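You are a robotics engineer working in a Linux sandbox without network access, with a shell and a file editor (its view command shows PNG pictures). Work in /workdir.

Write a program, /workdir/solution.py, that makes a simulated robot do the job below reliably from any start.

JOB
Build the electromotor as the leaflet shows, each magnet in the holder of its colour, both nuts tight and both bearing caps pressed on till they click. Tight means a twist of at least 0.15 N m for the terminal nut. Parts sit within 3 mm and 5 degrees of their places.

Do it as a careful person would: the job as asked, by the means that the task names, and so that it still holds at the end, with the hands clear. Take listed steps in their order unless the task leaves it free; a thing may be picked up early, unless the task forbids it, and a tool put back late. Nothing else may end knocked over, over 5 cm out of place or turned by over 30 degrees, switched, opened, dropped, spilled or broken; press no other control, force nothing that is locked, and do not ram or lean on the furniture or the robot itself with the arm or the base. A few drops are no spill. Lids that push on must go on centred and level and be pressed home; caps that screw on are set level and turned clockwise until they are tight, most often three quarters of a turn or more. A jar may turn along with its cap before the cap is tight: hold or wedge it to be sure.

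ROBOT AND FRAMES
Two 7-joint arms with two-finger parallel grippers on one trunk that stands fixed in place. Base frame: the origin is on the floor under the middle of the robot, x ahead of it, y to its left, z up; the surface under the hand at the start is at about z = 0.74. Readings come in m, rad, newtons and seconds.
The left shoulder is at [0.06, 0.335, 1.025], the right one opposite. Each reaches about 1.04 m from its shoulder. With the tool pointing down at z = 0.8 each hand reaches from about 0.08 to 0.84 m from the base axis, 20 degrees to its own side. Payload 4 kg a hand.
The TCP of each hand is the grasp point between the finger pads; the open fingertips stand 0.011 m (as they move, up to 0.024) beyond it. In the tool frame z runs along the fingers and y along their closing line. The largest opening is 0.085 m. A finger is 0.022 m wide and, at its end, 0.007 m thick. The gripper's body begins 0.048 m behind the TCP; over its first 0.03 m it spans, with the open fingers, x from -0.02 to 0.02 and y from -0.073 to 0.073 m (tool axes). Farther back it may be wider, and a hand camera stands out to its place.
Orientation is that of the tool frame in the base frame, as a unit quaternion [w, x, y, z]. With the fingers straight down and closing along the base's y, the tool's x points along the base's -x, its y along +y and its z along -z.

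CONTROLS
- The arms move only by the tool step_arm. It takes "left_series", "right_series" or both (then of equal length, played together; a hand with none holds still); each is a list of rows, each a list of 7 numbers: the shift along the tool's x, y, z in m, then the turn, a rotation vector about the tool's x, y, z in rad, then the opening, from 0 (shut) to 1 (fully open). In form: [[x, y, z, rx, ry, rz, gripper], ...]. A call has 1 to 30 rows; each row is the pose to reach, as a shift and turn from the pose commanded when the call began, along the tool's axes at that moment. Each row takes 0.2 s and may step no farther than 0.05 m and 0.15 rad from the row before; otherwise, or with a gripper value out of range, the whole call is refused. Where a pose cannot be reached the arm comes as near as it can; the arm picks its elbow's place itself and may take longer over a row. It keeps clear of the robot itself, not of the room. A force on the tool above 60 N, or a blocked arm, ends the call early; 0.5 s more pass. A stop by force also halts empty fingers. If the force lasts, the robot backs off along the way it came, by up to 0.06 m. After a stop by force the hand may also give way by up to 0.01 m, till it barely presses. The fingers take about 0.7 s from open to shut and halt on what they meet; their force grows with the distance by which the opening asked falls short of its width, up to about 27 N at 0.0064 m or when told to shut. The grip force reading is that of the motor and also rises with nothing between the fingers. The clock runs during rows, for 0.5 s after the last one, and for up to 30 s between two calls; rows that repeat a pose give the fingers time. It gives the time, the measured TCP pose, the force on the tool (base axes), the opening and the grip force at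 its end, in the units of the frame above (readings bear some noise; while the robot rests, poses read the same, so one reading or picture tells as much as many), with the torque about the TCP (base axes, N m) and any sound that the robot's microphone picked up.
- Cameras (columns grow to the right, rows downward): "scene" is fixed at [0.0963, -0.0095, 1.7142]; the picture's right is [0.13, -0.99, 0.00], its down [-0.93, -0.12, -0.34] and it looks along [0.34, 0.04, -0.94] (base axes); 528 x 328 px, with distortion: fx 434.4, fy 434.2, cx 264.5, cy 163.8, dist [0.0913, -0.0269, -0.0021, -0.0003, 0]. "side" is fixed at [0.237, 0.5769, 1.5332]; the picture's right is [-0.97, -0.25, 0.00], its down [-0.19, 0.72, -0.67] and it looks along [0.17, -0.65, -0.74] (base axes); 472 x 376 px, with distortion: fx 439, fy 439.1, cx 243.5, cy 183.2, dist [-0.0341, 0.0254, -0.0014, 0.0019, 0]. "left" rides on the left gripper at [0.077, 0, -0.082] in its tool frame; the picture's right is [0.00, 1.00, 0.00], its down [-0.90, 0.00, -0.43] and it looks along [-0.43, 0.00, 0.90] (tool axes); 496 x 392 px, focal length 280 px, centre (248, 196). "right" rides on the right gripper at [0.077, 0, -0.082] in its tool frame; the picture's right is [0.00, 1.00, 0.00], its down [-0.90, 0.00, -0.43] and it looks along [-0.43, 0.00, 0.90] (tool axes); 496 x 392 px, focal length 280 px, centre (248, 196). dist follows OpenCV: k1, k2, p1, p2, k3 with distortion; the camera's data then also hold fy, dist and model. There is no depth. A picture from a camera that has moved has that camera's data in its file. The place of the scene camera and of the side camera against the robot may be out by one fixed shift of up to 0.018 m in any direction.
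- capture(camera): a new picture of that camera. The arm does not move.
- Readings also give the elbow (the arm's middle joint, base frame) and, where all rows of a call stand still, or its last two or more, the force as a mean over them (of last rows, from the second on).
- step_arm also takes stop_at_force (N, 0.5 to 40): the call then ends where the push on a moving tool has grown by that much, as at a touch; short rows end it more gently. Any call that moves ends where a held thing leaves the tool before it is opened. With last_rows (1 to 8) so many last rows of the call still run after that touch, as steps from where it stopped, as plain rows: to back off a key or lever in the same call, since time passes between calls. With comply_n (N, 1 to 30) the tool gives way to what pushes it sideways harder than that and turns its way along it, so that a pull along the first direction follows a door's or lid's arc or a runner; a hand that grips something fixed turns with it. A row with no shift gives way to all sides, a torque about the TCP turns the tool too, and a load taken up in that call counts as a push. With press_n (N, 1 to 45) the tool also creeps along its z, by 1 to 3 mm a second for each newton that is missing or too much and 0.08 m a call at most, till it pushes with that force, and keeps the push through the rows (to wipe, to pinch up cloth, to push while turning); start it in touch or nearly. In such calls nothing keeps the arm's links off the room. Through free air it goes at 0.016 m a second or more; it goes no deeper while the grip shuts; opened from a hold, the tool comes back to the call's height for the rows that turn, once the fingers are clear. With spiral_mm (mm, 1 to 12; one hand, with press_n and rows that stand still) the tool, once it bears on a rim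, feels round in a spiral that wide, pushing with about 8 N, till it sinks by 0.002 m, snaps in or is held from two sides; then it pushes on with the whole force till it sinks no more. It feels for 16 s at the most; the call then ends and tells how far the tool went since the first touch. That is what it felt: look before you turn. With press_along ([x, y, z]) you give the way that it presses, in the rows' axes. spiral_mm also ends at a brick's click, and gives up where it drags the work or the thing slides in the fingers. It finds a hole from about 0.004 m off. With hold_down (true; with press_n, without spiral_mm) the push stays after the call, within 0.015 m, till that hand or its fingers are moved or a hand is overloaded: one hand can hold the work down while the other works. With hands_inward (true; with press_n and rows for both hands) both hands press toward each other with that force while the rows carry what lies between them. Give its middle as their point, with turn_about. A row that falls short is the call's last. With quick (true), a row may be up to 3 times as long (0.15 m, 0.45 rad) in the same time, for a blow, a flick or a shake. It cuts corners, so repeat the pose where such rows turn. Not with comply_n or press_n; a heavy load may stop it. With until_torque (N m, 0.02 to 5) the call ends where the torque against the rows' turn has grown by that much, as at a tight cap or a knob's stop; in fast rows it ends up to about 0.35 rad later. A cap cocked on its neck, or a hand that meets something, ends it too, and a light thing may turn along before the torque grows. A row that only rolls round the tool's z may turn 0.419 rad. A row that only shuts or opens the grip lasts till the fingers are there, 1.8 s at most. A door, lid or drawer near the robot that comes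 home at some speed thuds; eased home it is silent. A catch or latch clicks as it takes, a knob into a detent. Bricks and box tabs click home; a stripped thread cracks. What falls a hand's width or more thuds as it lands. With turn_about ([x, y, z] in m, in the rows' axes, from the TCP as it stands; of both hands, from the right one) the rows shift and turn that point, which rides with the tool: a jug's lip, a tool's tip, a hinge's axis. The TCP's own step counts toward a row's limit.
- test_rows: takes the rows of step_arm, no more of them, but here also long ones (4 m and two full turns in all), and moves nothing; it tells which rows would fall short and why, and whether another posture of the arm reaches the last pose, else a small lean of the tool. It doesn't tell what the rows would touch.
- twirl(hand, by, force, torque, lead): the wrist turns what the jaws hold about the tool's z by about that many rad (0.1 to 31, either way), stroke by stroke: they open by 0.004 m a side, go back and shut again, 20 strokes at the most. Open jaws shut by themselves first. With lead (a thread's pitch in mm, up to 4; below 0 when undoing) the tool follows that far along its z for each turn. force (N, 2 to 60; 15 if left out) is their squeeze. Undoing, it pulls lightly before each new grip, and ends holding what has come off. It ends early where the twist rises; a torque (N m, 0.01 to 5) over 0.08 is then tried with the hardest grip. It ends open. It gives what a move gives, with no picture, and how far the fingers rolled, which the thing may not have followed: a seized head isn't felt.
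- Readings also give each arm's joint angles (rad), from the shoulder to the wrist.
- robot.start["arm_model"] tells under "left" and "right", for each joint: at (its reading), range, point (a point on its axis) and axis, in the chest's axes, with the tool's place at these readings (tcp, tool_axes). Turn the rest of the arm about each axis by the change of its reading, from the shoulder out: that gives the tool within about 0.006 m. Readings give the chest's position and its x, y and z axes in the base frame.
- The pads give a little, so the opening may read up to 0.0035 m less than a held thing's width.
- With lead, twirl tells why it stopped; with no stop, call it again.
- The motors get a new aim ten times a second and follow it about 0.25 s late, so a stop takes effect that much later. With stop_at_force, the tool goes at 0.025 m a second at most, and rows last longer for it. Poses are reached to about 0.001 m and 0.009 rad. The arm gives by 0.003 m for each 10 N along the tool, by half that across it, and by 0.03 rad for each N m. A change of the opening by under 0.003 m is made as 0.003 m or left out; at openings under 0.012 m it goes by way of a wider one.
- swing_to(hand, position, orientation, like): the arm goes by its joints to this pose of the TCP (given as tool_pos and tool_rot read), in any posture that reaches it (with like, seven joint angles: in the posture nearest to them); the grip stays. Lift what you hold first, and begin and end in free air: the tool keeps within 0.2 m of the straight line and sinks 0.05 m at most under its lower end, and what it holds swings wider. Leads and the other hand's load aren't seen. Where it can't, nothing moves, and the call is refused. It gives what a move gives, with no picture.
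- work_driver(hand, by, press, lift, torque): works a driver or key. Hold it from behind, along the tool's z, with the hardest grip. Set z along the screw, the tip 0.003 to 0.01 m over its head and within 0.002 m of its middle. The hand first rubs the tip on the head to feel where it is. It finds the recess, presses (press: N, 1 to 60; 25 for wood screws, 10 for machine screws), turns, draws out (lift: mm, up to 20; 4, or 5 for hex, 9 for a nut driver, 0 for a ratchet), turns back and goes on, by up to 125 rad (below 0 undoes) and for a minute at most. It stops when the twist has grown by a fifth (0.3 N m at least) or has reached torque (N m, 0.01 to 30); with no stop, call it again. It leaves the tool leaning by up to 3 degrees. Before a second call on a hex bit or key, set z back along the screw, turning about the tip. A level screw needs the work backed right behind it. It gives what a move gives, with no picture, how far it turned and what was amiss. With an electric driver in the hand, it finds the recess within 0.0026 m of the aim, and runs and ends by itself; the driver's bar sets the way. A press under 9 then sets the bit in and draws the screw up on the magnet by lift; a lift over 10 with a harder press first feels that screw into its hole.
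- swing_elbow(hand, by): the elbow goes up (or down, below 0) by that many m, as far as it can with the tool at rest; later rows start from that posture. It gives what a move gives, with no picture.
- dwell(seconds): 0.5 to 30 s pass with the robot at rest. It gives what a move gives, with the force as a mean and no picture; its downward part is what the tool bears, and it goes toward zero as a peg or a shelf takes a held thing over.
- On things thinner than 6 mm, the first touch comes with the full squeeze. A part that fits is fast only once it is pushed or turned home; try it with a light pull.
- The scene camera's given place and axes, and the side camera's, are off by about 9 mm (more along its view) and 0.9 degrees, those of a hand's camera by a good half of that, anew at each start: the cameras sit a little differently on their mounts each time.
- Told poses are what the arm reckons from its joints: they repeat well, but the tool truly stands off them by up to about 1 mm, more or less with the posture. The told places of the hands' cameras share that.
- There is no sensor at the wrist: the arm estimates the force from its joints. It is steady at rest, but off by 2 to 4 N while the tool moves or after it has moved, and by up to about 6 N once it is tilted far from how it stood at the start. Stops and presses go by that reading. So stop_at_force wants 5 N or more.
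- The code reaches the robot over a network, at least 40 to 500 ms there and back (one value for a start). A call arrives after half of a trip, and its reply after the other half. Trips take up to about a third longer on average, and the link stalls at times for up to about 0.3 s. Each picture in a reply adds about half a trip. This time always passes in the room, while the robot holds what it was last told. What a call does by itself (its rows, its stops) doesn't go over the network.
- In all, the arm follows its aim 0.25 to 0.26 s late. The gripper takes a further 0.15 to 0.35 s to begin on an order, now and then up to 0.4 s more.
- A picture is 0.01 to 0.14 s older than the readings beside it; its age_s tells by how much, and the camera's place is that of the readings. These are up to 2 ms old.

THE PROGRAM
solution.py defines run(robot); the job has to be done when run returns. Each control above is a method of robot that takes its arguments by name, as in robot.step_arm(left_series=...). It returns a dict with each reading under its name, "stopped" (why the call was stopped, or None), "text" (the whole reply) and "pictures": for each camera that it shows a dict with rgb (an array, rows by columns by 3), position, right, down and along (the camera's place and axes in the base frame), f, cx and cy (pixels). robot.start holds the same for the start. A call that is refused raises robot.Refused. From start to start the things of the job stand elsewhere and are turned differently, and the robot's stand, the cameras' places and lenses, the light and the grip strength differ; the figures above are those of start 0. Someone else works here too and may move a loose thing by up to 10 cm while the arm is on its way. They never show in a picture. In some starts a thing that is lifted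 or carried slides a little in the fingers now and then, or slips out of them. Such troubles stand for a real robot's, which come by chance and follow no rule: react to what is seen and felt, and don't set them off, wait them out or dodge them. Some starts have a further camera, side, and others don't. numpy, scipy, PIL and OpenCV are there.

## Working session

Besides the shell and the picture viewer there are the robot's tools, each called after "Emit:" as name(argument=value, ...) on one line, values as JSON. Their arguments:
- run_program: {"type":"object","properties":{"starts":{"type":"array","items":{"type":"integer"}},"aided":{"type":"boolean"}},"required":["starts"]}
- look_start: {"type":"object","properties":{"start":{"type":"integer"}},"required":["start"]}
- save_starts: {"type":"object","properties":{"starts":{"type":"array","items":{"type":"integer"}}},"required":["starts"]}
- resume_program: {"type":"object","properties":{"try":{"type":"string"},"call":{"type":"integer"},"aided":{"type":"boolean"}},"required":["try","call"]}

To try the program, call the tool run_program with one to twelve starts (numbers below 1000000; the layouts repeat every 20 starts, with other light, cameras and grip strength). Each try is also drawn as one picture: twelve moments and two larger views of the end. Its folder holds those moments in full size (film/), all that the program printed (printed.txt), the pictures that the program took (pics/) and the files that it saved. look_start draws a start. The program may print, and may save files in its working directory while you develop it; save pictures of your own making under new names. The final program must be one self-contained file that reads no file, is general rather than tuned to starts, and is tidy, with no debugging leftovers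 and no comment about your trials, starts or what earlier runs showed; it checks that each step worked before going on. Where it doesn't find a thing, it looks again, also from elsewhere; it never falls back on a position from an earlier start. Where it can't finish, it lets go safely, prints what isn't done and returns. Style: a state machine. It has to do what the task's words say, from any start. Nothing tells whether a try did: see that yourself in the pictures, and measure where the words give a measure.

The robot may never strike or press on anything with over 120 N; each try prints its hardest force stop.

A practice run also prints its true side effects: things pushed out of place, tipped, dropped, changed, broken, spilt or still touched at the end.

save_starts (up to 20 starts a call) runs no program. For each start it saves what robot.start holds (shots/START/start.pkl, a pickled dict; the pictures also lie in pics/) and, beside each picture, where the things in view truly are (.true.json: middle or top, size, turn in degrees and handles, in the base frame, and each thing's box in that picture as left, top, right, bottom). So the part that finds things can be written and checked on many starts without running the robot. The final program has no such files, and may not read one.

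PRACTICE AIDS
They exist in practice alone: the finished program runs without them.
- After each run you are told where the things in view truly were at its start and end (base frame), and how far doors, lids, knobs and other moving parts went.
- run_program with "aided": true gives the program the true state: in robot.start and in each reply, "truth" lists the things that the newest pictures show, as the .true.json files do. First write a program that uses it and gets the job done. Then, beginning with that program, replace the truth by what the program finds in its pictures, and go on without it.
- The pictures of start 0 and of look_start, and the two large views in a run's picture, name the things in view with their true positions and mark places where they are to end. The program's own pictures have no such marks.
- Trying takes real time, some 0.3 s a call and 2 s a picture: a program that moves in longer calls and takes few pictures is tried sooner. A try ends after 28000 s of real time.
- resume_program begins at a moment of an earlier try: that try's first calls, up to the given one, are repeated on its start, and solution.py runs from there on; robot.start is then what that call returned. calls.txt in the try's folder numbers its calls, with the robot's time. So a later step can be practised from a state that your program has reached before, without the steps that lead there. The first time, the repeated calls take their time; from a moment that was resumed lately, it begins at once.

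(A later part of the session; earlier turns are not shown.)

```bash
cd /workdir && cat p1_core.py p2_kit.py
```

```text
import functools
import itertools
import math

import cv2
import numpy as np
from scipy.ndimage import binary_fill_holes, map_coordinates
from scipy.spatial.transform import Rotation

MM = 0.001
DEG = math.pi / 180


# ---------------------------------------------------------------- poses (4 x 4 matrices)

def pose(x=0.0, y=0.0, z=0.0, rx=0.0, ry=0.0, rz=0.0):
    """Pose from a shift and a rotation vector."""
    T = np.eye(4)
    T[:3, :3] = cv2.Rodrigues(np.array([rx, ry, rz], float))[0]
    T[:3, 3] = x, y, z
    return T


def at(x=0.0, y=0.0, z=0.0, yaw=0.0):
    """Upright pose from millimetres and degrees."""
    return pose(x * MM, y * MM, z * MM, rz=yaw * DEG)


def inv(T):
    U = np.eye(4)
    U[:3, :3] = T[:3, :3].T
    U[:3, 3] = -T[:3, :3].T @ T[:3, 3]
    return U


def carry(T, points):
    return np.asarray(points) @ T[:3, :3].T + T[:3, 3]


def unpack(T):
    """Shift and rotation vector of a pose."""
    return np.r_[T[:3, 3], Rotation.from_matrix(T[:3, :3]).as_rotvec()]


def apart(a, b):
    """The distance between two points, in mm."""
    return np.linalg.norm(a - b) / MM


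def first(entry):
    return entry[0]


def yaw_of(T):
    return math.atan2(T[1, 0], T[0, 0])


def tilt_of(T):
    return math.acos(np.clip(T[2, 2], -1, 1))


def righting(direction, pivot):
    """The least turn about a point that makes a direction point up."""
    axis = np.cross(direction, [0, 0, 1])
    turn = axis * math.acos(np.clip(direction[2], -1, 1)) / max(np.linalg.norm(axis), 1e-9)
    return pose(*pivot, *turn) @ pose(*-pivot)


def straight(T):
    return righting(T[:3, 2], T[:3, 3]) @ T


def wrap(angle, period=2 * math.pi):
    return (angle + period / 2) % period - period / 2


# ---------------------------------------------------------------- shapes (given in mm)

def rect(length, width, z, x=0.0, y=0.0, cut=0.0):
    """Level rectangle, anticlockwise, its corners cut off by `cut`."""
    a, b = length / 2, width / 2
    ring = [(a, b), (-a, b), (-a, -b), (a, -b)]
    if cut:
        ring = [(a, b - cut), (a - cut, b), (cut - a, b), (-a, b - cut),
                (-a, cut - b), (cut - a, -b), (a - cut, -b), (a, cut - b)]
    return np.array([(x + u, y + v, z) for u, v in ring])


def circle(diameter, z, x=0.0, y=0.0, corners=20):
    t = np.arange(corners) * 2 * math.pi / corners
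    return np.c_[x + diameter / 2 * np.cos(t), y + diameter / 2 * np.sin(t), np.full(corners, z)]


def box(length, width, z0, z1, x=0.0, y=0.0, bevel=0.0):
    """A convex body is a stack of rings with the same number of corners."""
    if not bevel:
        return np.array([rect(length, width, z0, x, y), rect(length, width, z1, x, y)])
    small = length - 2 * bevel, width - 2 * bevel
    return np.array([rect(*small, z0, x, y, 0.05), rect(length, width, z0 + bevel, x, y, bevel),
                     rect(length, width, z1 - bevel, x, y, bevel), rect(*small, z1, x, y, 0.05)])


def rod(diameter, z0, z1, x=0.0, y=0.0, corners=20):
    return np.array([circle(diameter, z0, x, y, corners), circle(diameter, z1, x, y, corners)])


def along_y(body):
    """Lays an upright body down: its z becomes y."""
    return body[..., [1, 2, 0]]


def along_edges(edges, spacing):
    """Evenly spaced points on edges, and the number of the edge that each lies on."""
    span = edges[:, 1] - edges[:, 0]
    length = np.linalg.norm(span, axis=1)
    count = np.where(length < 0.5 * MM, 0, np.clip(np.round(length / (spacing * MM)), 1, 24)).astype(int)
    edge = np.repeat(np.arange(len(count)), count)
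    share = np.concatenate([[]] + [(np.arange(n) + 0.5) / n for n in count if n])
    return edges[edge, 0] + share[:, None] * span[edge], edge


class Shape:
    """Convex bodies and flat marks on them, with points along all their edges.

    `screens` are bodies that take up room and hide what is behind them, but whose edges are not
    looked for in pictures. `tints` names the shape's colours.
    """

    def __init__(self, bodies=(), marks=(), screens=(), tints="", spacing=1.5):
        self.hulls, self.corners, self.tints = [], [], set(tints.split())
        edges = [edge for body in bodies for edge in self._add(np.asarray(body) * MM)]
        solid = np.array(edges + [edge for body in screens for edge in self._add(np.asarray(body) * MM)])
        self.cloud = np.concatenate([along_edges(solid, 4)[0], *self.corners])
        self.middle = (self.cloud.min(0) + self.cloud.max(0)) / 2
        self.radius = np.linalg.norm(self.cloud - self.middle, axis=1).max()
        for ring in marks:
            normal = np.cross(ring[1] - ring[0], ring[2] - ring[1])
            normal = normal / np.linalg.norm(normal)
            edges += [(a * MM, b * MM, normal, 1.01 * normal) for a, b in zip(ring, np.roll(ring, -1, 0))]
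        self.edges = np.array(edges, float).reshape(-1, 4, 3)
        points, edge = along_edges(self.edges, spacing)
        real = ~(self._runs_on(points, *self.edges[edge, 2:].swapaxes(0, 1))
                 | self._runs_on(points, *self.edges[edge, :1:-1].swapaxes(0, 1)))
        self.points, self.edge = points[real], edge[real]
        span = self.edges[self.edge, 1] - self.edges[self.edge, 0]
        self.tangents = span / np.linalg.norm(span, axis=1, keepdims=True)
        self.faces = self.edges[self.edge, 2:]
        agree = (self.faces[:, 0] * self.faces[:, 1]).sum(1)
        self.crease = (agree < 0.4) | (agree > 1.005)

    def _add(self, rings):
        middle = rings.reshape(-1, 3).mean(0)
        following = np.roll(rings, -1, 1)
        sides = np.cross(following[1:] - rings[:-1], rings[1:] - following[:-1])
        ends = np.cross(rings[[0, -1]], following[[0, -1]]).sum(1)[:, None].repeat(rings.shape[1], 1)
        normals = np.concatenate([ends[:1], sides, ends[1:]])
        anchors = np.concatenate([rings[:1], rings])
        normals /= np.linalg.norm(normals, axis=2, keepdims=True)
        normals *= np.sign(((anchors - middle) * normals).sum(2, keepdims=True))
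        planes = np.concatenate([normals, (normals * anchors).sum(2, keepdims=True)], 2).reshape(-1, 4)
        radius = np.linalg.norm(rings - middle, axis=2).max()
        self.hulls.append((np.unique(planes.round(7), axis=0), middle, radius))
        self.corners.append(rings.reshape(-1, 3))
        layers, corners = rings.shape[:2]
        edges = [(rings[i, j], following[i, j], normals[i, j], normals[i + 1, j])
                 for i in range(layers) for j in range(corners)]
        return edges + [(rings[i, j], rings[i + 1, j], normals[i + 1, j], normals[i + 1, j - 1])
                        for i in range(layers - 1) for j in range(corners)]

    def _runs_on(self, points, buried, face):
        """Whether a face goes on flush beyond its edge, as the face of another body."""
        under, over = (self.contains(points + (0.3 * buried + side * face) * MM) for side in (-0.1, 0.1))
        return under & ~over

    def contains(self, points):
        return np.any([(points @ planes[:, :3].T < planes[:, 3]).all(1) for planes, _, _ in self.hulls], 0)

    def meets(self, eye, points, margin):
        """What share of the way from the eye to each point is free of the bodies, grown by `margin`."""
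        rays = points - eye
        unit = rays / np.linalg.norm(rays, axis=1, keepdims=True)
        free = np.ones(len(points))
        for planes, middle, radius in self.hulls:
            near = np.flatnonzero(np.linalg.norm(np.cross(unit, middle - eye), axis=1) < radius + 2 * abs(margin))
            rate = rays[near] @ planes[:, :3].T
            rate[np.abs(rate) < 1e-12] = 1e-12
            t = (planes[:, 3] + margin - planes[:, :3] @ eye) / rate
            enter, leave = np.where(rate < 0, t, 0).max(1, initial=0), np.where(rate > 0, t, 1).min(1, initial=1)
            free[near] = np.minimum(free[near], np.where(enter < leave, enter, 1))
        return free

    def hides(self, eye, points, margin):
        return self.meets(eye, points, margin) < 1

    def outline(self, eye):
        """Indices of the points that lie on an edge that shows from the eye."""
        front = ((eye - self.points)[:, None] * self.faces).sum(2) > 0
        index = np.flatnonzero((front[:, 0] != front[:, 1]) | (front.all(1) & self.crease))
        return index[~self.hides(eye, self.points[index], -0.02 * MM)]

    def distance(self, points, limit):
        """About how far the nearest point lies outside the bodies, up to `limit`."""
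        for planes, middle, radius in self.hulls:
            near = points[np.linalg.norm(points - middle, axis=1) < radius + limit]
            limit = min(limit, (near @ planes[:, :3].T - planes[:, 3]).max(1).min(initial=limit))
        return limit


def heights(things):
    """The heights of all corners of shapes at their places."""
    return np.concatenate([carry(place, corners)[:, 2] for shape, place in things for corners in shape.corners])


def clearance(shape, place, others, limit=8.0):
    """The gap in mm, up to `limit`, between a shape at a place and other shapes at theirs."""
    gap = limit * MM
    for other, other_place in others:
        between = inv(other_place) @ place
        if np.linalg.norm(carry(between, shape.middle) - other.middle) < shape.radius + other.radius + gap:
            gap = other.distance(carry(between, shape.cloud), gap)
            gap = shape.distance(carry(inv(between), other.cloud), gap)
    return gap / MM


# ---------------------------------------------------------------- fitting shapes to pictures

class Picture:
    """A pinhole picture that can be searched for edges."""

    def __init__(self, data):
        self.rgb = np.ascontiguousarray(data["rgb"])
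        self.f, self.centre = data["f"], np.array([data["cx"], data["cy"]]) - 0.5
        self.smooth = cv2.GaussianBlur(self.rgb.astype(np.float32), (0, 0), 0.6)
        self.size = np.array(self.rgb.shape[1::-1])
        self.told = np.eye(4)
        axes = np.c_[data["right"], data["down"], data["along"]]
        self.told[:3, :3] = Rotation.from_matrix(axes).as_matrix()
        self.told[:3, 3] = data["position"]

    def project(self, points):
        """Pixels of points that are given in the camera's frame."""
        return self.centre + self.f * points[..., :2] / np.maximum(points[..., 2:], 1e-3)

    def inside(self, pixels, border=3):
        return ((pixels >= border) & (pixels < self.size - border)).all(-1)

    def colours(self, pixels):
        where = np.moveaxis(pixels[..., ::-1], -1, 0)
        return np.stack([map_coordinates(self.smooth[..., c], where, order=1, mode="nearest")
                         for c in range(3)], -1)

    def slopes(self):
        """The change of each colour at each pixel, to the right and downward."""
        return np.stack(np.gradient(self.smooth, axis=(1, 0)), -1)

    def contrast(self, pixels, normals, reach):
        """Offsets along the normals, and the colour change per pixel at each of them."""
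        offsets = np.arange(-math.ceil(2 * reach) - 2, math.ceil(2 * reach) + 3) / 2
        line = pixels[:, None] + offsets[None, :, None] * normals[:, None]
        beside = (normals[:, ::-1] * [1, -1])[:, None]
        profile = sum(self.colours(line + side * beside) for side in (-1, 0, 1)) / 3
        return offsets[1:-1], np.linalg.norm(profile[:, 2:] - profile[:, :-2], axis=2)

    def edges_near(self, pixels, normals, reach):
        """Offset along each normal to the likeliest edge, and that edge's strength (0 for none)."""
        offsets, change = self.contrast(pixels, normals, reach)
        before, here, after = change[:, :-2], change[:, 1:-1], change[:, 2:]
        peaks = np.where((here >= before) & (here > after) & (here > 5), here, 0)
        best = np.argmax(np.sqrt(peaks) * np.exp(-(offsets[1:-1] / reach) ** 2), 1)
        pick = np.arange(len(best)), best
        bend = np.minimum(before[pick] - 2 * here[pick] + after[pick], -1e-6)
        fine = np.clip(0.25 * (before[pick] - after[pick]) / bend, -0.25, 0.25)
        return offsets[1:-1][best] + fine, peaks[pick]


class Sight:
    """The edges of one shape as they should show in one picture.

    `seen` is the shape's pose in the camera's frame; `others` lists shapes that may be in the
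    way, with their poses in that frame.
    """

    def __init__(self, picture, shape, seen, others=()):
        self.picture = picture
        index = shape.outline(inv(seen)[:3, 3])
        self.whole = len(index)
        points = carry(seen, shape.points[index])
        keep = picture.inside(picture.project(points)) & (points[:, 2] > 0.02)
        for other, other_seen in others:
            back = inv(other_seen)
            keep &= ~other.hides(back[:3, 3], carry(back, points), 0.5 * MM)
        self.index, points = index[keep], points[keep]
        self.points = shape.points[self.index]
        self.pixels = picture.project(points)
        ahead = picture.project(points + 0.1 * MM * shape.tangents[self.index] @ seen[:3, :3].T) - self.pixels
        self.normals = ahead[:, ::-1] * [1, -1] / np.maximum(np.linalg.norm(ahead, axis=1, keepdims=True), 1e-9)
        self.offsets = self.weights = np.zeros(len(points))

    def match(self, reach):
        """Pairs each point with an edge of the picture."""
        self.offsets, strength = self.picture.edges_near(self.pixels, self.normals, reach)
        self.weights = np.minimum(strength / 25, 1)
        return self

    def slide(self, reach):
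        """Pairs the points with the picture by the one shift that puts most of them on edges."""
        steps = np.arange(-reach, reach + 0.5)
        shifts = np.stack(np.meshgrid(steps, steps), -1).reshape(-1, 2)
        offsets, change = self.picture.contrast(self.pixels, self.normals, 1.5 * reach)
        column = np.rint(2 * (shifts @ self.normals.T - offsets[0])).astype(int)
        worth = np.sqrt(np.minimum(change, 60))[np.arange(len(self.pixels)), column].sum(1)
        self.offsets = self.normals @ shifts[np.argmax(worth)]
        self.weights = np.ones(len(self.pixels))
        return self

    def misfit(self, seen):
        moved = self.picture.project(carry(seen, self.points)) - self.pixels
        return (moved * self.normals).sum(1) - self.offsets

    def support(self):
        """Share of the points that lie on an edge of the picture."""
        if len(self.pixels) < 12:
            return 0.0
        self.match(2)
        return float(np.mean((self.weights > 0.25) & (np.abs(self.offsets) < 1)))


def fit(scene, spread, reaches=(4, 3, 2, 1.5), slide=0):
    """Finds the numbers that lay a scene's edges on those of its pictures.

    `scene(numbers)` lists the arguments of a Sight for each shape and picture. The numbers start
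    at zero, and `spread` tells how far each is expected to stray from there.
    """
    spread = np.asarray(spread, float)
    free = np.flatnonzero(spread)
    numbers = np.zeros(len(spread))
    for reach in ([0] if slide else []) + list(reaches):
        sights = [Sight(*term) for term in scene(numbers)]
        sights = [s.match(reach) if reach else s.slide(slide) for s in sights]
        weights = np.concatenate([s.weights for s in sights])

        def misfit(values):
            return np.concatenate([s.misfit(term[2]) for s, term in zip(sights, scene(values))])

        error = misfit(numbers)
        slope = np.stack([(misfit(numbers + 1e-5 * np.eye(len(spread))[k]) - error) / 1e-5 * spread[k]
                          for k in free], 1)
        step = np.zeros(len(free))
        for _ in range(5):
            trust = weights / (1 + ((error + slope @ step) / (reach / 3 or 5)) ** 2)
            step = -np.linalg.solve(slope.T @ (slope * trust[:, None]) + np.eye(len(free)),
                                    slope.T @ (error * trust) + numbers[free] / spread[free])
        numbers[free] += step * spread[free]
    return numbers


# ---------------------------------------------------------------- the kit (mm; z from a thing's foot)

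PLATE_SIZE, PLATE_TOP = (129.0, 168.9), 16.0
BOARD_SIZE, BOARD_MIDDLE, BOARD_THICKNESS = (290.0, 600.0), (5.0, -10.0), 25.0
LEAFLET_X = 160.0
SOCKETS_Y = (55.0, -58.0)
STUD_X, PIN_X, BRUSH_Y = 44.0, 22.0, -38.0
HOLDER_X, HOLDER_Y = 26.0, 10.0


def base_shape():
    bodies, marks = [box(*PLATE_SIZE, 1, PLATE_TOP)], []
    screens = [box(67, 35, PLATE_TOP, 18.3, 0, HOLDER_Y)]
    for side in (1, -1):
        for y in SOCKETS_Y:
            bodies.append(box(8.8, 12.1, PLATE_TOP, 17.4, side * 19.6, y))
            marks.append(circle(5.1, 18.7, side * 20, y, 12))
        bodies += [box(15.8, 35.6, 30.1, 42.2, side * HOLDER_X, HOLDER_Y),
                   rod(6, PLATE_TOP, 38, side * STUD_X, BRUSH_Y, 12),
                   rod(3.4, PLATE_TOP, 24, side * PIN_X, BRUSH_Y, 12)]
        screens.append(box(15, 35, PLATE_TOP, 30.1, side * HOLDER_X, HOLDER_Y))
    return Shape(bodies + [box(30.4, 18.4, PLATE_TOP, 30, 0, y) for y in SOCKETS_Y], marks, screens, spacing=2.0)


def fittings():
    """What is fixed on the base and the board, sorted by colour."""
    iron = [box(67, 35, PLATE_TOP, 30, 0, HOLDER_Y)]
    for y in SOCKETS_Y:
        iron += [box(30.4, 18.4, PLATE_TOP, 30, 0, y), box(48, 12, PLATE_TOP, 19, 0, y)]
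    iron += [rod(3.4, PLATE_TOP, 24, x, BRUSH_Y, 8) for x in (-PIN_X, PIN_X)]
    return [Shape(screens=iron, tints="black white"),
            Shape(screens=[rod(6, PLATE_TOP, 38, x, BRUSH_Y, 8) for x in (-STUD_X, STUD_X)], tints="gold"),
            Shape(screens=[box(15.8, 35.6, 30, 42.2, -HOLDER_X, HOLDER_Y)], tints="red black"),
            Shape(screens=[box(15.8, 35.6, 30, 42.2, HOLDER_X, HOLDER_Y)], tints="blue black white"),
            Shape(screens=[box(18, 115, -5, 0, -128.2, 220.5)], tints="black white wood gold")]


def post_shape():
    def prong(side):
        levels = [(35.9, 2.2, 0), (43.7, 2.2, 0), (47.2, 4.2, 0), (48, 4.7, 0.8)]
        return np.array([rect(12 - cut - inner, 12 - 2 * cut, z, side * (12 - cut + inner) / 2)
                         for z, inner, cut in levels])
    trunk = np.array([rect(21.4, 9.4, 0), rect(24, 12, 1.6), rect(24, 12, 36)])
    return Shape([trunk, prong(1), prong(-1)], tints="white")


def brush_shape():
    holes = (7.5, -13.6), (5.5, 8.5)
    marks = [rect(13.6, 8.4, 12.3, -2.05), rect(9.3, 8.4, 12.3, 17.05),
             *(circle(width, 12, x, 0, 14) for width, x in holes), *(circle(width, 0, x, 0, 14)[::-1] for width, x in holes)]
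    return Shape([box(44.1, 15.8, 0, 12, -0.45), box(1, 8, 12, 45, 22.3)], marks, [box(4, 8, 45, 50, 21)], "black gold")


def armature_shape():
    bodies = [rod(37.8, -5, 25, corners=24), rod(3.6, -71.6, 65.2, corners=12), rod(13.8, -46.6, -30.5),
              rod(17.8, 65.2, 71.8), rod(8.3, -50.4, -48.2, corners=12), rod(8.3, 45.3, 47.5, corners=12)]
    return Shape([along_y(body) for body in bodies], (), [along_y(rod(30, -12, 32))], "white black gold red wood")


def nut_shape():
    marks = circle(6.5, 14.1, corners=14), circle(6.5, 0, corners=14)[::-1]
    return Shape([rod(23.35, 4.4, 14.1, corners=32), rod(14, 0, 4.5)], marks, tints="red")


def cap_shape():
    return Shape([box(29.2, 17, 0, 12, bevel=0.6), rod(4.4, 12, 14, corners=12)], [rect(24.6, 12.6, 0)[::-1]], tints="gold")


def magnet_shape(colour):
    return Shape([box(10, 30, 0, 40, bevel=0.8)], [rect(8.2, 28.2, 40), rect(8.2, 28.2, 0)[::-1]], tints=colour)


def resting(shape, turned):
    """The pose of a turned shape on a level top, its middle over the origin."""
    return pose(*-carry(turned, shape.middle)[:2], -heights([(shape, turned)]).min()) @ turned


class Kind:
    """A sort of part.

    `rests` lists how it is likely to lie, upright first, and `sides` how it can be put down. `twin`
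    is the least turn in degrees that leaves the upright part as it was. `holds` lists grips from
    above: the fingertips' place on the part and the width between them. `lead` is the height over
    its seat at which it first meets something, and `push` the force in newtons that seats it.
    `stand` is what it is laid out on.
    """

    def __init__(self, name, shape, rests, twin, holds, lead, push, stand=None):
        self.name, self.shape = name, shape
        self.rests = [resting(shape, pose(rx=rx * DEG, ry=ry * DEG)) for rx, ry in [(0, 0), *rests]]
        turned = [at(), pose(rx=math.pi), *(pose(rx=math.pi / 2) @ at(yaw=yaw) for yaw in range(0, 360, min(twin, 90)))]
        self.sides = [resting(shape, T) for T in turned]
        self.twin, self.holds, self.lead, self.push, self.stand = twin, holds, lead, push, stand

    def off(self, seat, place):
        """How far a part is from a seat: sideways and upward in mm, and its turn in degrees."""
        off = inv(seat) @ place
        yaw = 0 if self is NUT else abs(wrap(yaw_of(off), self.twin * DEG))
        return math.hypot(*off[:2, 3]) / MM, off[2, 3] / MM, max(tilt_of(off), yaw) / DEG


BASE, FITTINGS = base_shape(), fittings()
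PLATE = Shape(screens=[box(*PLATE_SIZE, 0, PLATE_TOP), *(box(22, 22, 0, 10, x, y) for x in (-61, 61) for y in (-81, 81))])
BOARD = Shape(screens=[box(*BOARD_SIZE, -BOARD_THICKNESS, 0, *BOARD_MIDDLE)])
PLATE_FACE = Shape(screens=[box(*PLATE_SIZE, PLATE_TOP - 0.1, PLATE_TOP)])
BOARD_FACE = Shape(screens=[box(*BOARD_SIZE, -0.1, 0, *BOARD_MIDDLE)])
TABLE = Shape(screens=[box(800, 1400, -60, -BOARD_THICKNESS)])
LEAFLET = Shape(screens=[np.array([rect(200, 1000, -BOARD_THICKNESS, LEAFLET_X + 100), rect(10, 1000, 245, LEAFLET_X + 100)])])

POST = Kind("bearing post", post_shape(), [(90, 0), (0, 90)], 180,
            [(at(0, 0, 22), 12), (at(0, 0, 22, 90), 24)], 14, 12)
BRUSH = Kind("brush holder", brush_shape(), [(90, 0), (-90, 0), (0, 90), (0, 221)], 360,
             [(at(-6, 0, 3), 16)], 22, 10)
NUT = Kind("terminal nut", nut_shape(), [(90, 0), (180, 0)], 30, [(at(0, 0, 7), 23.4)], 10, 5,
           Shape(screens=[rod(4, 0, 10)]))
ARMATURE = Kind("armature", armature_shape(), [], 360, [(at(0, 10, -6, 90), 38)], 18, 12,
                Shape(screens=[box(20, 8, -22, 4, 0, y) for y in (-58, 55)], tints="wood gold white"))
CAP = Kind("bearing cap", cap_shape(), [(90, 0), (0, 90), (180, 0)], 180, [(at(0, 0, 3, 90), 29), (at(0, 0, 6), 17)], 5, 10)
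RED_MAGNET, BLUE_MAGNET = (
    Kind(colour + " magnet", magnet_shape(colour), [(90, 0), (0, 90)], 180,
         [(at(x, 0, 23), 30) for x in (-6, 6)], 12, 10, Shape(screens=[box(17, 37, 0, 6)], tints="wood gold white"))
    for colour in ("red", "blue"))
ARMATURE.rests = [at(z=22)]
LETTER = np.array([(5, y, z) for y in range(-4, 5) for z in range(22, 32)]) * MM
KINDS = POST, BRUSH, NUT, ARMATURE, CAP, RED_MAGNET, BLUE_MAGNET

# The leaflet's steps in their order: a part and its seat on the base.
STEPS = [*((POST, at(0, y, PLATE_TOP)) for y in SOCKETS_Y[::-1]),
         (BRUSH, at(-30.45, BRUSH_Y, PLATE_TOP)), (BRUSH, at(30.45, BRUSH_Y, PLATE_TOP, 180)),
         *((NUT, at(x, BRUSH_Y, 28)) for x in (-STUD_X, STUD_X)),
         (ARMATURE, at(0, 0, 54)),
         *((CAP, at(0, y, 60)) for y in SOCKETS_Y[::-1]),
         (RED_MAGNET, at(-HOLDER_X, HOLDER_Y, 30)), (BLUE_MAGNET, at(HOLDER_X, HOLDER_Y, 30))]
```

```bash
cd /workdir && cat p3_hand.py p4_turn.py
```

```text
# ---------------------------------------------------------------- the hands
# A hand's frame lies at its TCP, with z up along the wrist, y along the closing line and x away
# from the camera.

FLIP = np.diag([-1.0, 1, -1, 1])
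CAMERA = pose(-0.077, 0, 0.082, ry=-25.5 * DEG) @ np.array([[0, 1, 0, 0], [1, 0, 0, 0], [0, 0, -1, 0], [0, 0, 0, 1.0]])
FULL_OPENING = 85.0
WRIST_RANGE = 175 * DEG
SHOULDER = np.array([0.06, 0.335])


def tip_depth(opening):
    """How far the fingertips stand below the TCP (mm); they swing forward as they shut."""
    return 11.2 - 43.4 + math.sqrt(57.15 ** 2 - (37.16 - (FULL_OPENING - opening) / 2) ** 2)


@functools.lru_cache(maxsize=64)
def finger_shapes(opening):
    """The two fingers; their links count as screens."""
    tip, inner = -tip_depth(opening), opening / 2
    profile = [(11, 37.8), (11, 4.5), (9.7, 1.3), (6.5, 0), (-6.5, 0), (-9.7, 1.3), (-11, 4.5), (-11, 37.8)]

    def finger(side):
        pad = np.array([[(x, side * y, tip + z) for x, z in profile] for y in (inner, inner + 6.65)])
        back = np.array([rect(15, thick, tip + z, 0, side * (inner + 6.7 + thick / 2))
                         for z, thick in ((3, 2), (10, 6.3), (38, 6.3))])
        links = np.array([rect(28, 29, tip + 37, 0, side * (inner + 15.5)), rect(40, 62 + 0.3 * inner - 6, 80, 0,
                                                                                 side * (34 + 0.15 * inner))])
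        return Shape([pad], screens=[back, links])

    return finger(1), finger(-1)


WRIST = Shape(screens=[box(40, 80, 44, 96), rod(84, 96, 350, corners=10), box(26, 40, 79, 126, 44),
                       box(44, 36, 79, 126, -81), box(50, 90, 122, 185, -58)])


def hand_at(T, opening):
    """The two fingers and the wrist, each with its place."""
    return [(shape, T) for shape in (*finger_shapes(round(float(opening), 1)), WRIST)]


def room_for(T, opening, others, limit):
    """The gap in mm, up to `limit`, between the hand and other things; the wrist is given a wider berth."""
    return min(clearance(*piece, others, limit + berth) - berth for piece, berth in zip(hand_at(T, opening), (0, 0, 4)))


class Trouble(Exception):
    """A step did not work out."""


class Hand:
    """One arm with its gripper and camera."""

    def __init__(self, robot, side, sounds):
        self.robot, self.side, self.sounds = robot, side, sounds
        self.sign = 1 if side == "left" else -1
        self.mount = CAMERA
        self.offsets = []
        self.read(robot.start)
        self.asked = min(self.opening, FULL_OPENING)

    def read(self, reply):
        w, x, y, z = reply[self.side + "_tool_rot"]
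        tool = np.eye(4)
        tool[:3, :3] = Rotation.from_quat([x, y, z, w]).as_matrix()
        tool[:3, 3] = reply[self.side + "_tool_pos"]
        self.pose = self.reading = tool @ FLIP
        self.force = np.array(reply[self.side + "_force"])
        self.opening = reply[self.side + "_opening"] / MM
        self.wrist = reply[self.side + "_joint angles"][6]
        self.reply = reply
        return self.listen(reply)

    def listen(self, reply):
        self.sounds += [line for line in reply["text"].splitlines() if line.startswith("heard")]
        return reply

    def look(self):
        """A new picture, with the camera's and the hand's poses at that moment.

        The camera's told pose is steadier than the hand's reading, but stands off it: by one
        shift that is fixed in the room and by another that rides on the hand.
        """
        picture = Picture(self.listen(self.robot.capture(camera=self.side))["pictures"][self.side])
        steady = picture.told @ inv(CAMERA)
        self.offsets.append(np.c_[np.eye(3), steady[:3, :3], self.reading[:3, 3] - steady[:3, 3]])
        rows = np.concatenate([np.eye(6, 7) / 20, *self.offsets])
        shifts = np.linalg.lstsq(rows[:, :6], rows[:, 6], rcond=None)[0]
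        self.pose = picture.hand = pose(*shifts[:3]) @ steady @ pose(*shifts[3:])
        picture.camera = picture.hand @ self.mount
        picture.fingers = hand_at(picture.hand, self.opening)[:2]
        return picture

    def bearing(self, T):
        return math.atan2(T[1, 3] - self.sign * SHOULDER[1], T[0, 3] - SHOULDER[0])

    def twist(self, T):
        """About where the last joint stands in a pose."""
        return self.sign * wrap(math.pi + self.bearing(T) - yaw_of(straight(T)))

    def strain(self, T):
        """How far toward the end of its range that is, from 0 to 1."""
        return abs(self.twist(T)) / WRIST_RANGE

    def rows(self, poses, openings):
        rows = [[*map(float, unpack(FLIP @ T @ FLIP)), opening / FULL_OPENING] for T, opening in zip(poses, openings)]
        return {self.side + "_series": rows}

    def play(self, poses, openings=None, **options):
        """One call of step_arm through poses that are given relative to the hand."""
        openings = openings or [self.asked] * len(poses)
        self.asked = openings[-1]
        return self.read(self.robot.step_arm(**self.rows(poses, openings), **options))

    def move(self, *goals, pace=30.0, **options):
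        """One call, straight from goal to goal at `pace` mm a row."""
        rows, start = [], np.eye(4)
        for goal in goals:
            step = unpack(inv(self.pose @ start) @ goal)
            count = max(np.linalg.norm(step[:3]) / (pace * MM), np.linalg.norm(step[3:]) / 0.14)
            count = min(max(math.ceil(count), 1), 29 // len(goals))
            rows += [start @ pose(*step * k / count) for k in range(1, count + 1)]
            start = rows[-1]
        return self.play(rows + rows[-1:], **options)

    def shift(self, x=0.0, y=0.0, z=0.0, **options):
        return self.move(at(x, y, z) @ self.pose, **options)

    def turn_to(self, goal):
        """The turn about the vertical that leads to the goal, the way round that the wrist allows."""
        turn = wrap(yaw_of(straight(goal)) - yaw_of(straight(self.pose)))
        twist = self.wrist + wrap(self.twist(self.pose) - self.wrist)
        twist += self.sign * (self.bearing(goal) - self.bearing(self.pose) - turn)
        return turn - math.copysign(2 * math.pi, turn) if abs(twist) > math.pi and abs(turn) > 45 * DEG else turn

    def reaches(self, goal):
        """Whether the upright hand can turn and go over the goal, lean as it does, and come down to it."""
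        over = pose(z=self.pose[2, 3] - goal[2, 3]) @ goal
        midway = pose(rz=self.turn_to(straight(over)) / 2) @ self.pose
        midway[:3, 3] = (self.pose[:3, 3] + over[:3, 3]) / 2
        way = [inv(self.pose) @ T for T in (midway, straight(over), over, goal)]
        return "fall short" not in self.robot.test_rows(**self.rows(way, [self.asked] * 4))["text"]

    def travel(self, goal, pace=30.0):
        """Through free air to the goal."""
        for _ in range(6):
            turn = self.turn_to(goal)
            way = goal[:3, 3] - self.pose[:3, 3]
            share = min(1.0, 140 * DEG / max(abs(turn), 1e-6), 25 * pace * MM / max(np.linalg.norm(way), 1e-6))
            stage = goal
            if share < 1:
                stage = pose(rz=share * turn) @ self.pose
                stage[:3, 3] = self.pose[:3, 3] + share * way
            reply = self.move(stage, pace=pace)
            if reply["stopped"]:
                raise Trouble("the " + self.side + " arm was stopped: " + str(reply["stopped"]))
            if self.near(goal, 4, 2):
                return
            if "out of reach" in reply["text"] and not self.near(stage, 4, 2):
                break
        raise Trouble("the " + self.side + " arm can't reach its goal")

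    def feel_to(self, *goals):
        """Slowly to goals among things; a touch on the way is trouble."""
        if self.move(*goals, stop_at_force=9)["stopped"] or not self.near(goals[-1], 4, 2.5):
            raise Trouble("the " + self.side + " hand met something on its way")

    def near(self, goal, millimetres, degrees):
        off = unpack(inv(self.pose) @ goal)
        return np.linalg.norm(off[:3]) < millimetres * MM and np.linalg.norm(off[3:]) < degrees * DEG

    def grip(self, opening):
        self.asked = opening
        return self.play([np.eye(4)] * 2)

    def holds_something(self):
        return self.opening > self.asked + 2.5

    def press(self, force, rows=8, **options):
        return self.play([np.eye(4)] * rows, press_n=force, **options)


def mount_from_fingers(picture):
    """The camera's pose on the hand, from where the fingers show."""
    def attempt(guess):
        def scene(v):
            return [(picture, finger, inv(guess @ pose(*v))) for finger, _ in picture.fingers]

        v = fit(scene, [0.01] * 3 + [0.005] * 3, (6, 4, 3, 2, 1.5), slide=14)
        return guess @ pose(*v), min(Sight(*term).support() for term in scene(v))

    guesses = [CAMERA @ at(x, y, z) for x in (-5, 5) for y in (-9, 0, 9) for z in (-9, 0, 9)]
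    return max(map(attempt, guesses), key=lambda found: found[1])[0]


# ---------------------------------------------------------------- grips for parts that have fallen over
# A leaning hand takes the part and puts it down leaning the other way: that turns it by a quarter.

MOST_LEAN = 56 * DEG
SLACK = 9.0


def ways_down(kind, hold, width):
    """How a part can be put down from a hold, each way with its merit; upright and low are best."""
    ways = []
    for side in kind.sides:
        T = side @ hold
        if tilt_of(T) < MOST_LEAN and abs(T[2, 1]) < 0.2 and heights(hand_at(T, width)).min() > 0.8 * MM:
            height = carry(side, kind.shape.middle)[2] / MM
            ways.append((12 * side[2, 2] - 2 * (tilt_of(T) / MOST_LEAN) ** 4 - height / 10, side))
    return sorted(ways, key=first, reverse=True)


def pinches(part):
    """Grips on a part's main body from all sides: their merit, the hand's pose on the part, and the width."""
    kind, body = part.kind, part.kind.shape.corners[0]
    middle = (body.min(0) + body.max(0)) / 2
    frames = [*(at(yaw=yaw) for yaw in range(0, 360, min(kind.twin, 90))), pose(rx=math.pi / 2), pose(rx=-math.pi / 2)]
    for frame, lean in itertools.product(frames, range(0, 360, 10)):
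        turned = pose(*middle) @ frame @ pose(ry=lean * DEG)
        tilt = tilt_of(part.place @ turned)
        if tilt > MOST_LEAN:
            continue
        half = carry(inv(turned), body)[:, 1].max() / MM
        for aside, up in itertools.product((-10, 0, 10), range(-8, 20, 3)):
            tips = turned @ at(aside, 0, up)
            x, y, z = carry(inv(tips), kind.shape.cloud).T / MM
            bite = min(z[(abs(x) < 9) & (abs(y - face) < 1.2)].max(initial=0) for face in (half, -half))
            span = y[(abs(x) < 11) & (z > 0) & (z < 38)]
            if bite > 4.5 and len(span) and np.ptp(span) < 2 * half + 5:
                width = round(np.ptp(span), 1)
                hold = tips @ at(0, (span.max() + span.min()) / 2, tip_depth(width))
                ways = ways_down(kind, hold, width)
                if ways:
                    merit = ways[0][0] + min(bite, 14) / 3 - 2 * (tilt / MOST_LEAN) ** 4 - abs(aside) / 10
                    yield merit, hold, width


def backed_off(T, distance):
    """A pose of the hand, drawn back by so many mm as steeply as the part between its pads allows."""
    way = np.array([0, 0, 1]) - T[2, 1] * T[:3, 1]
    return pose(*way / np.linalg.norm(way) * distance * MM) @ T
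```

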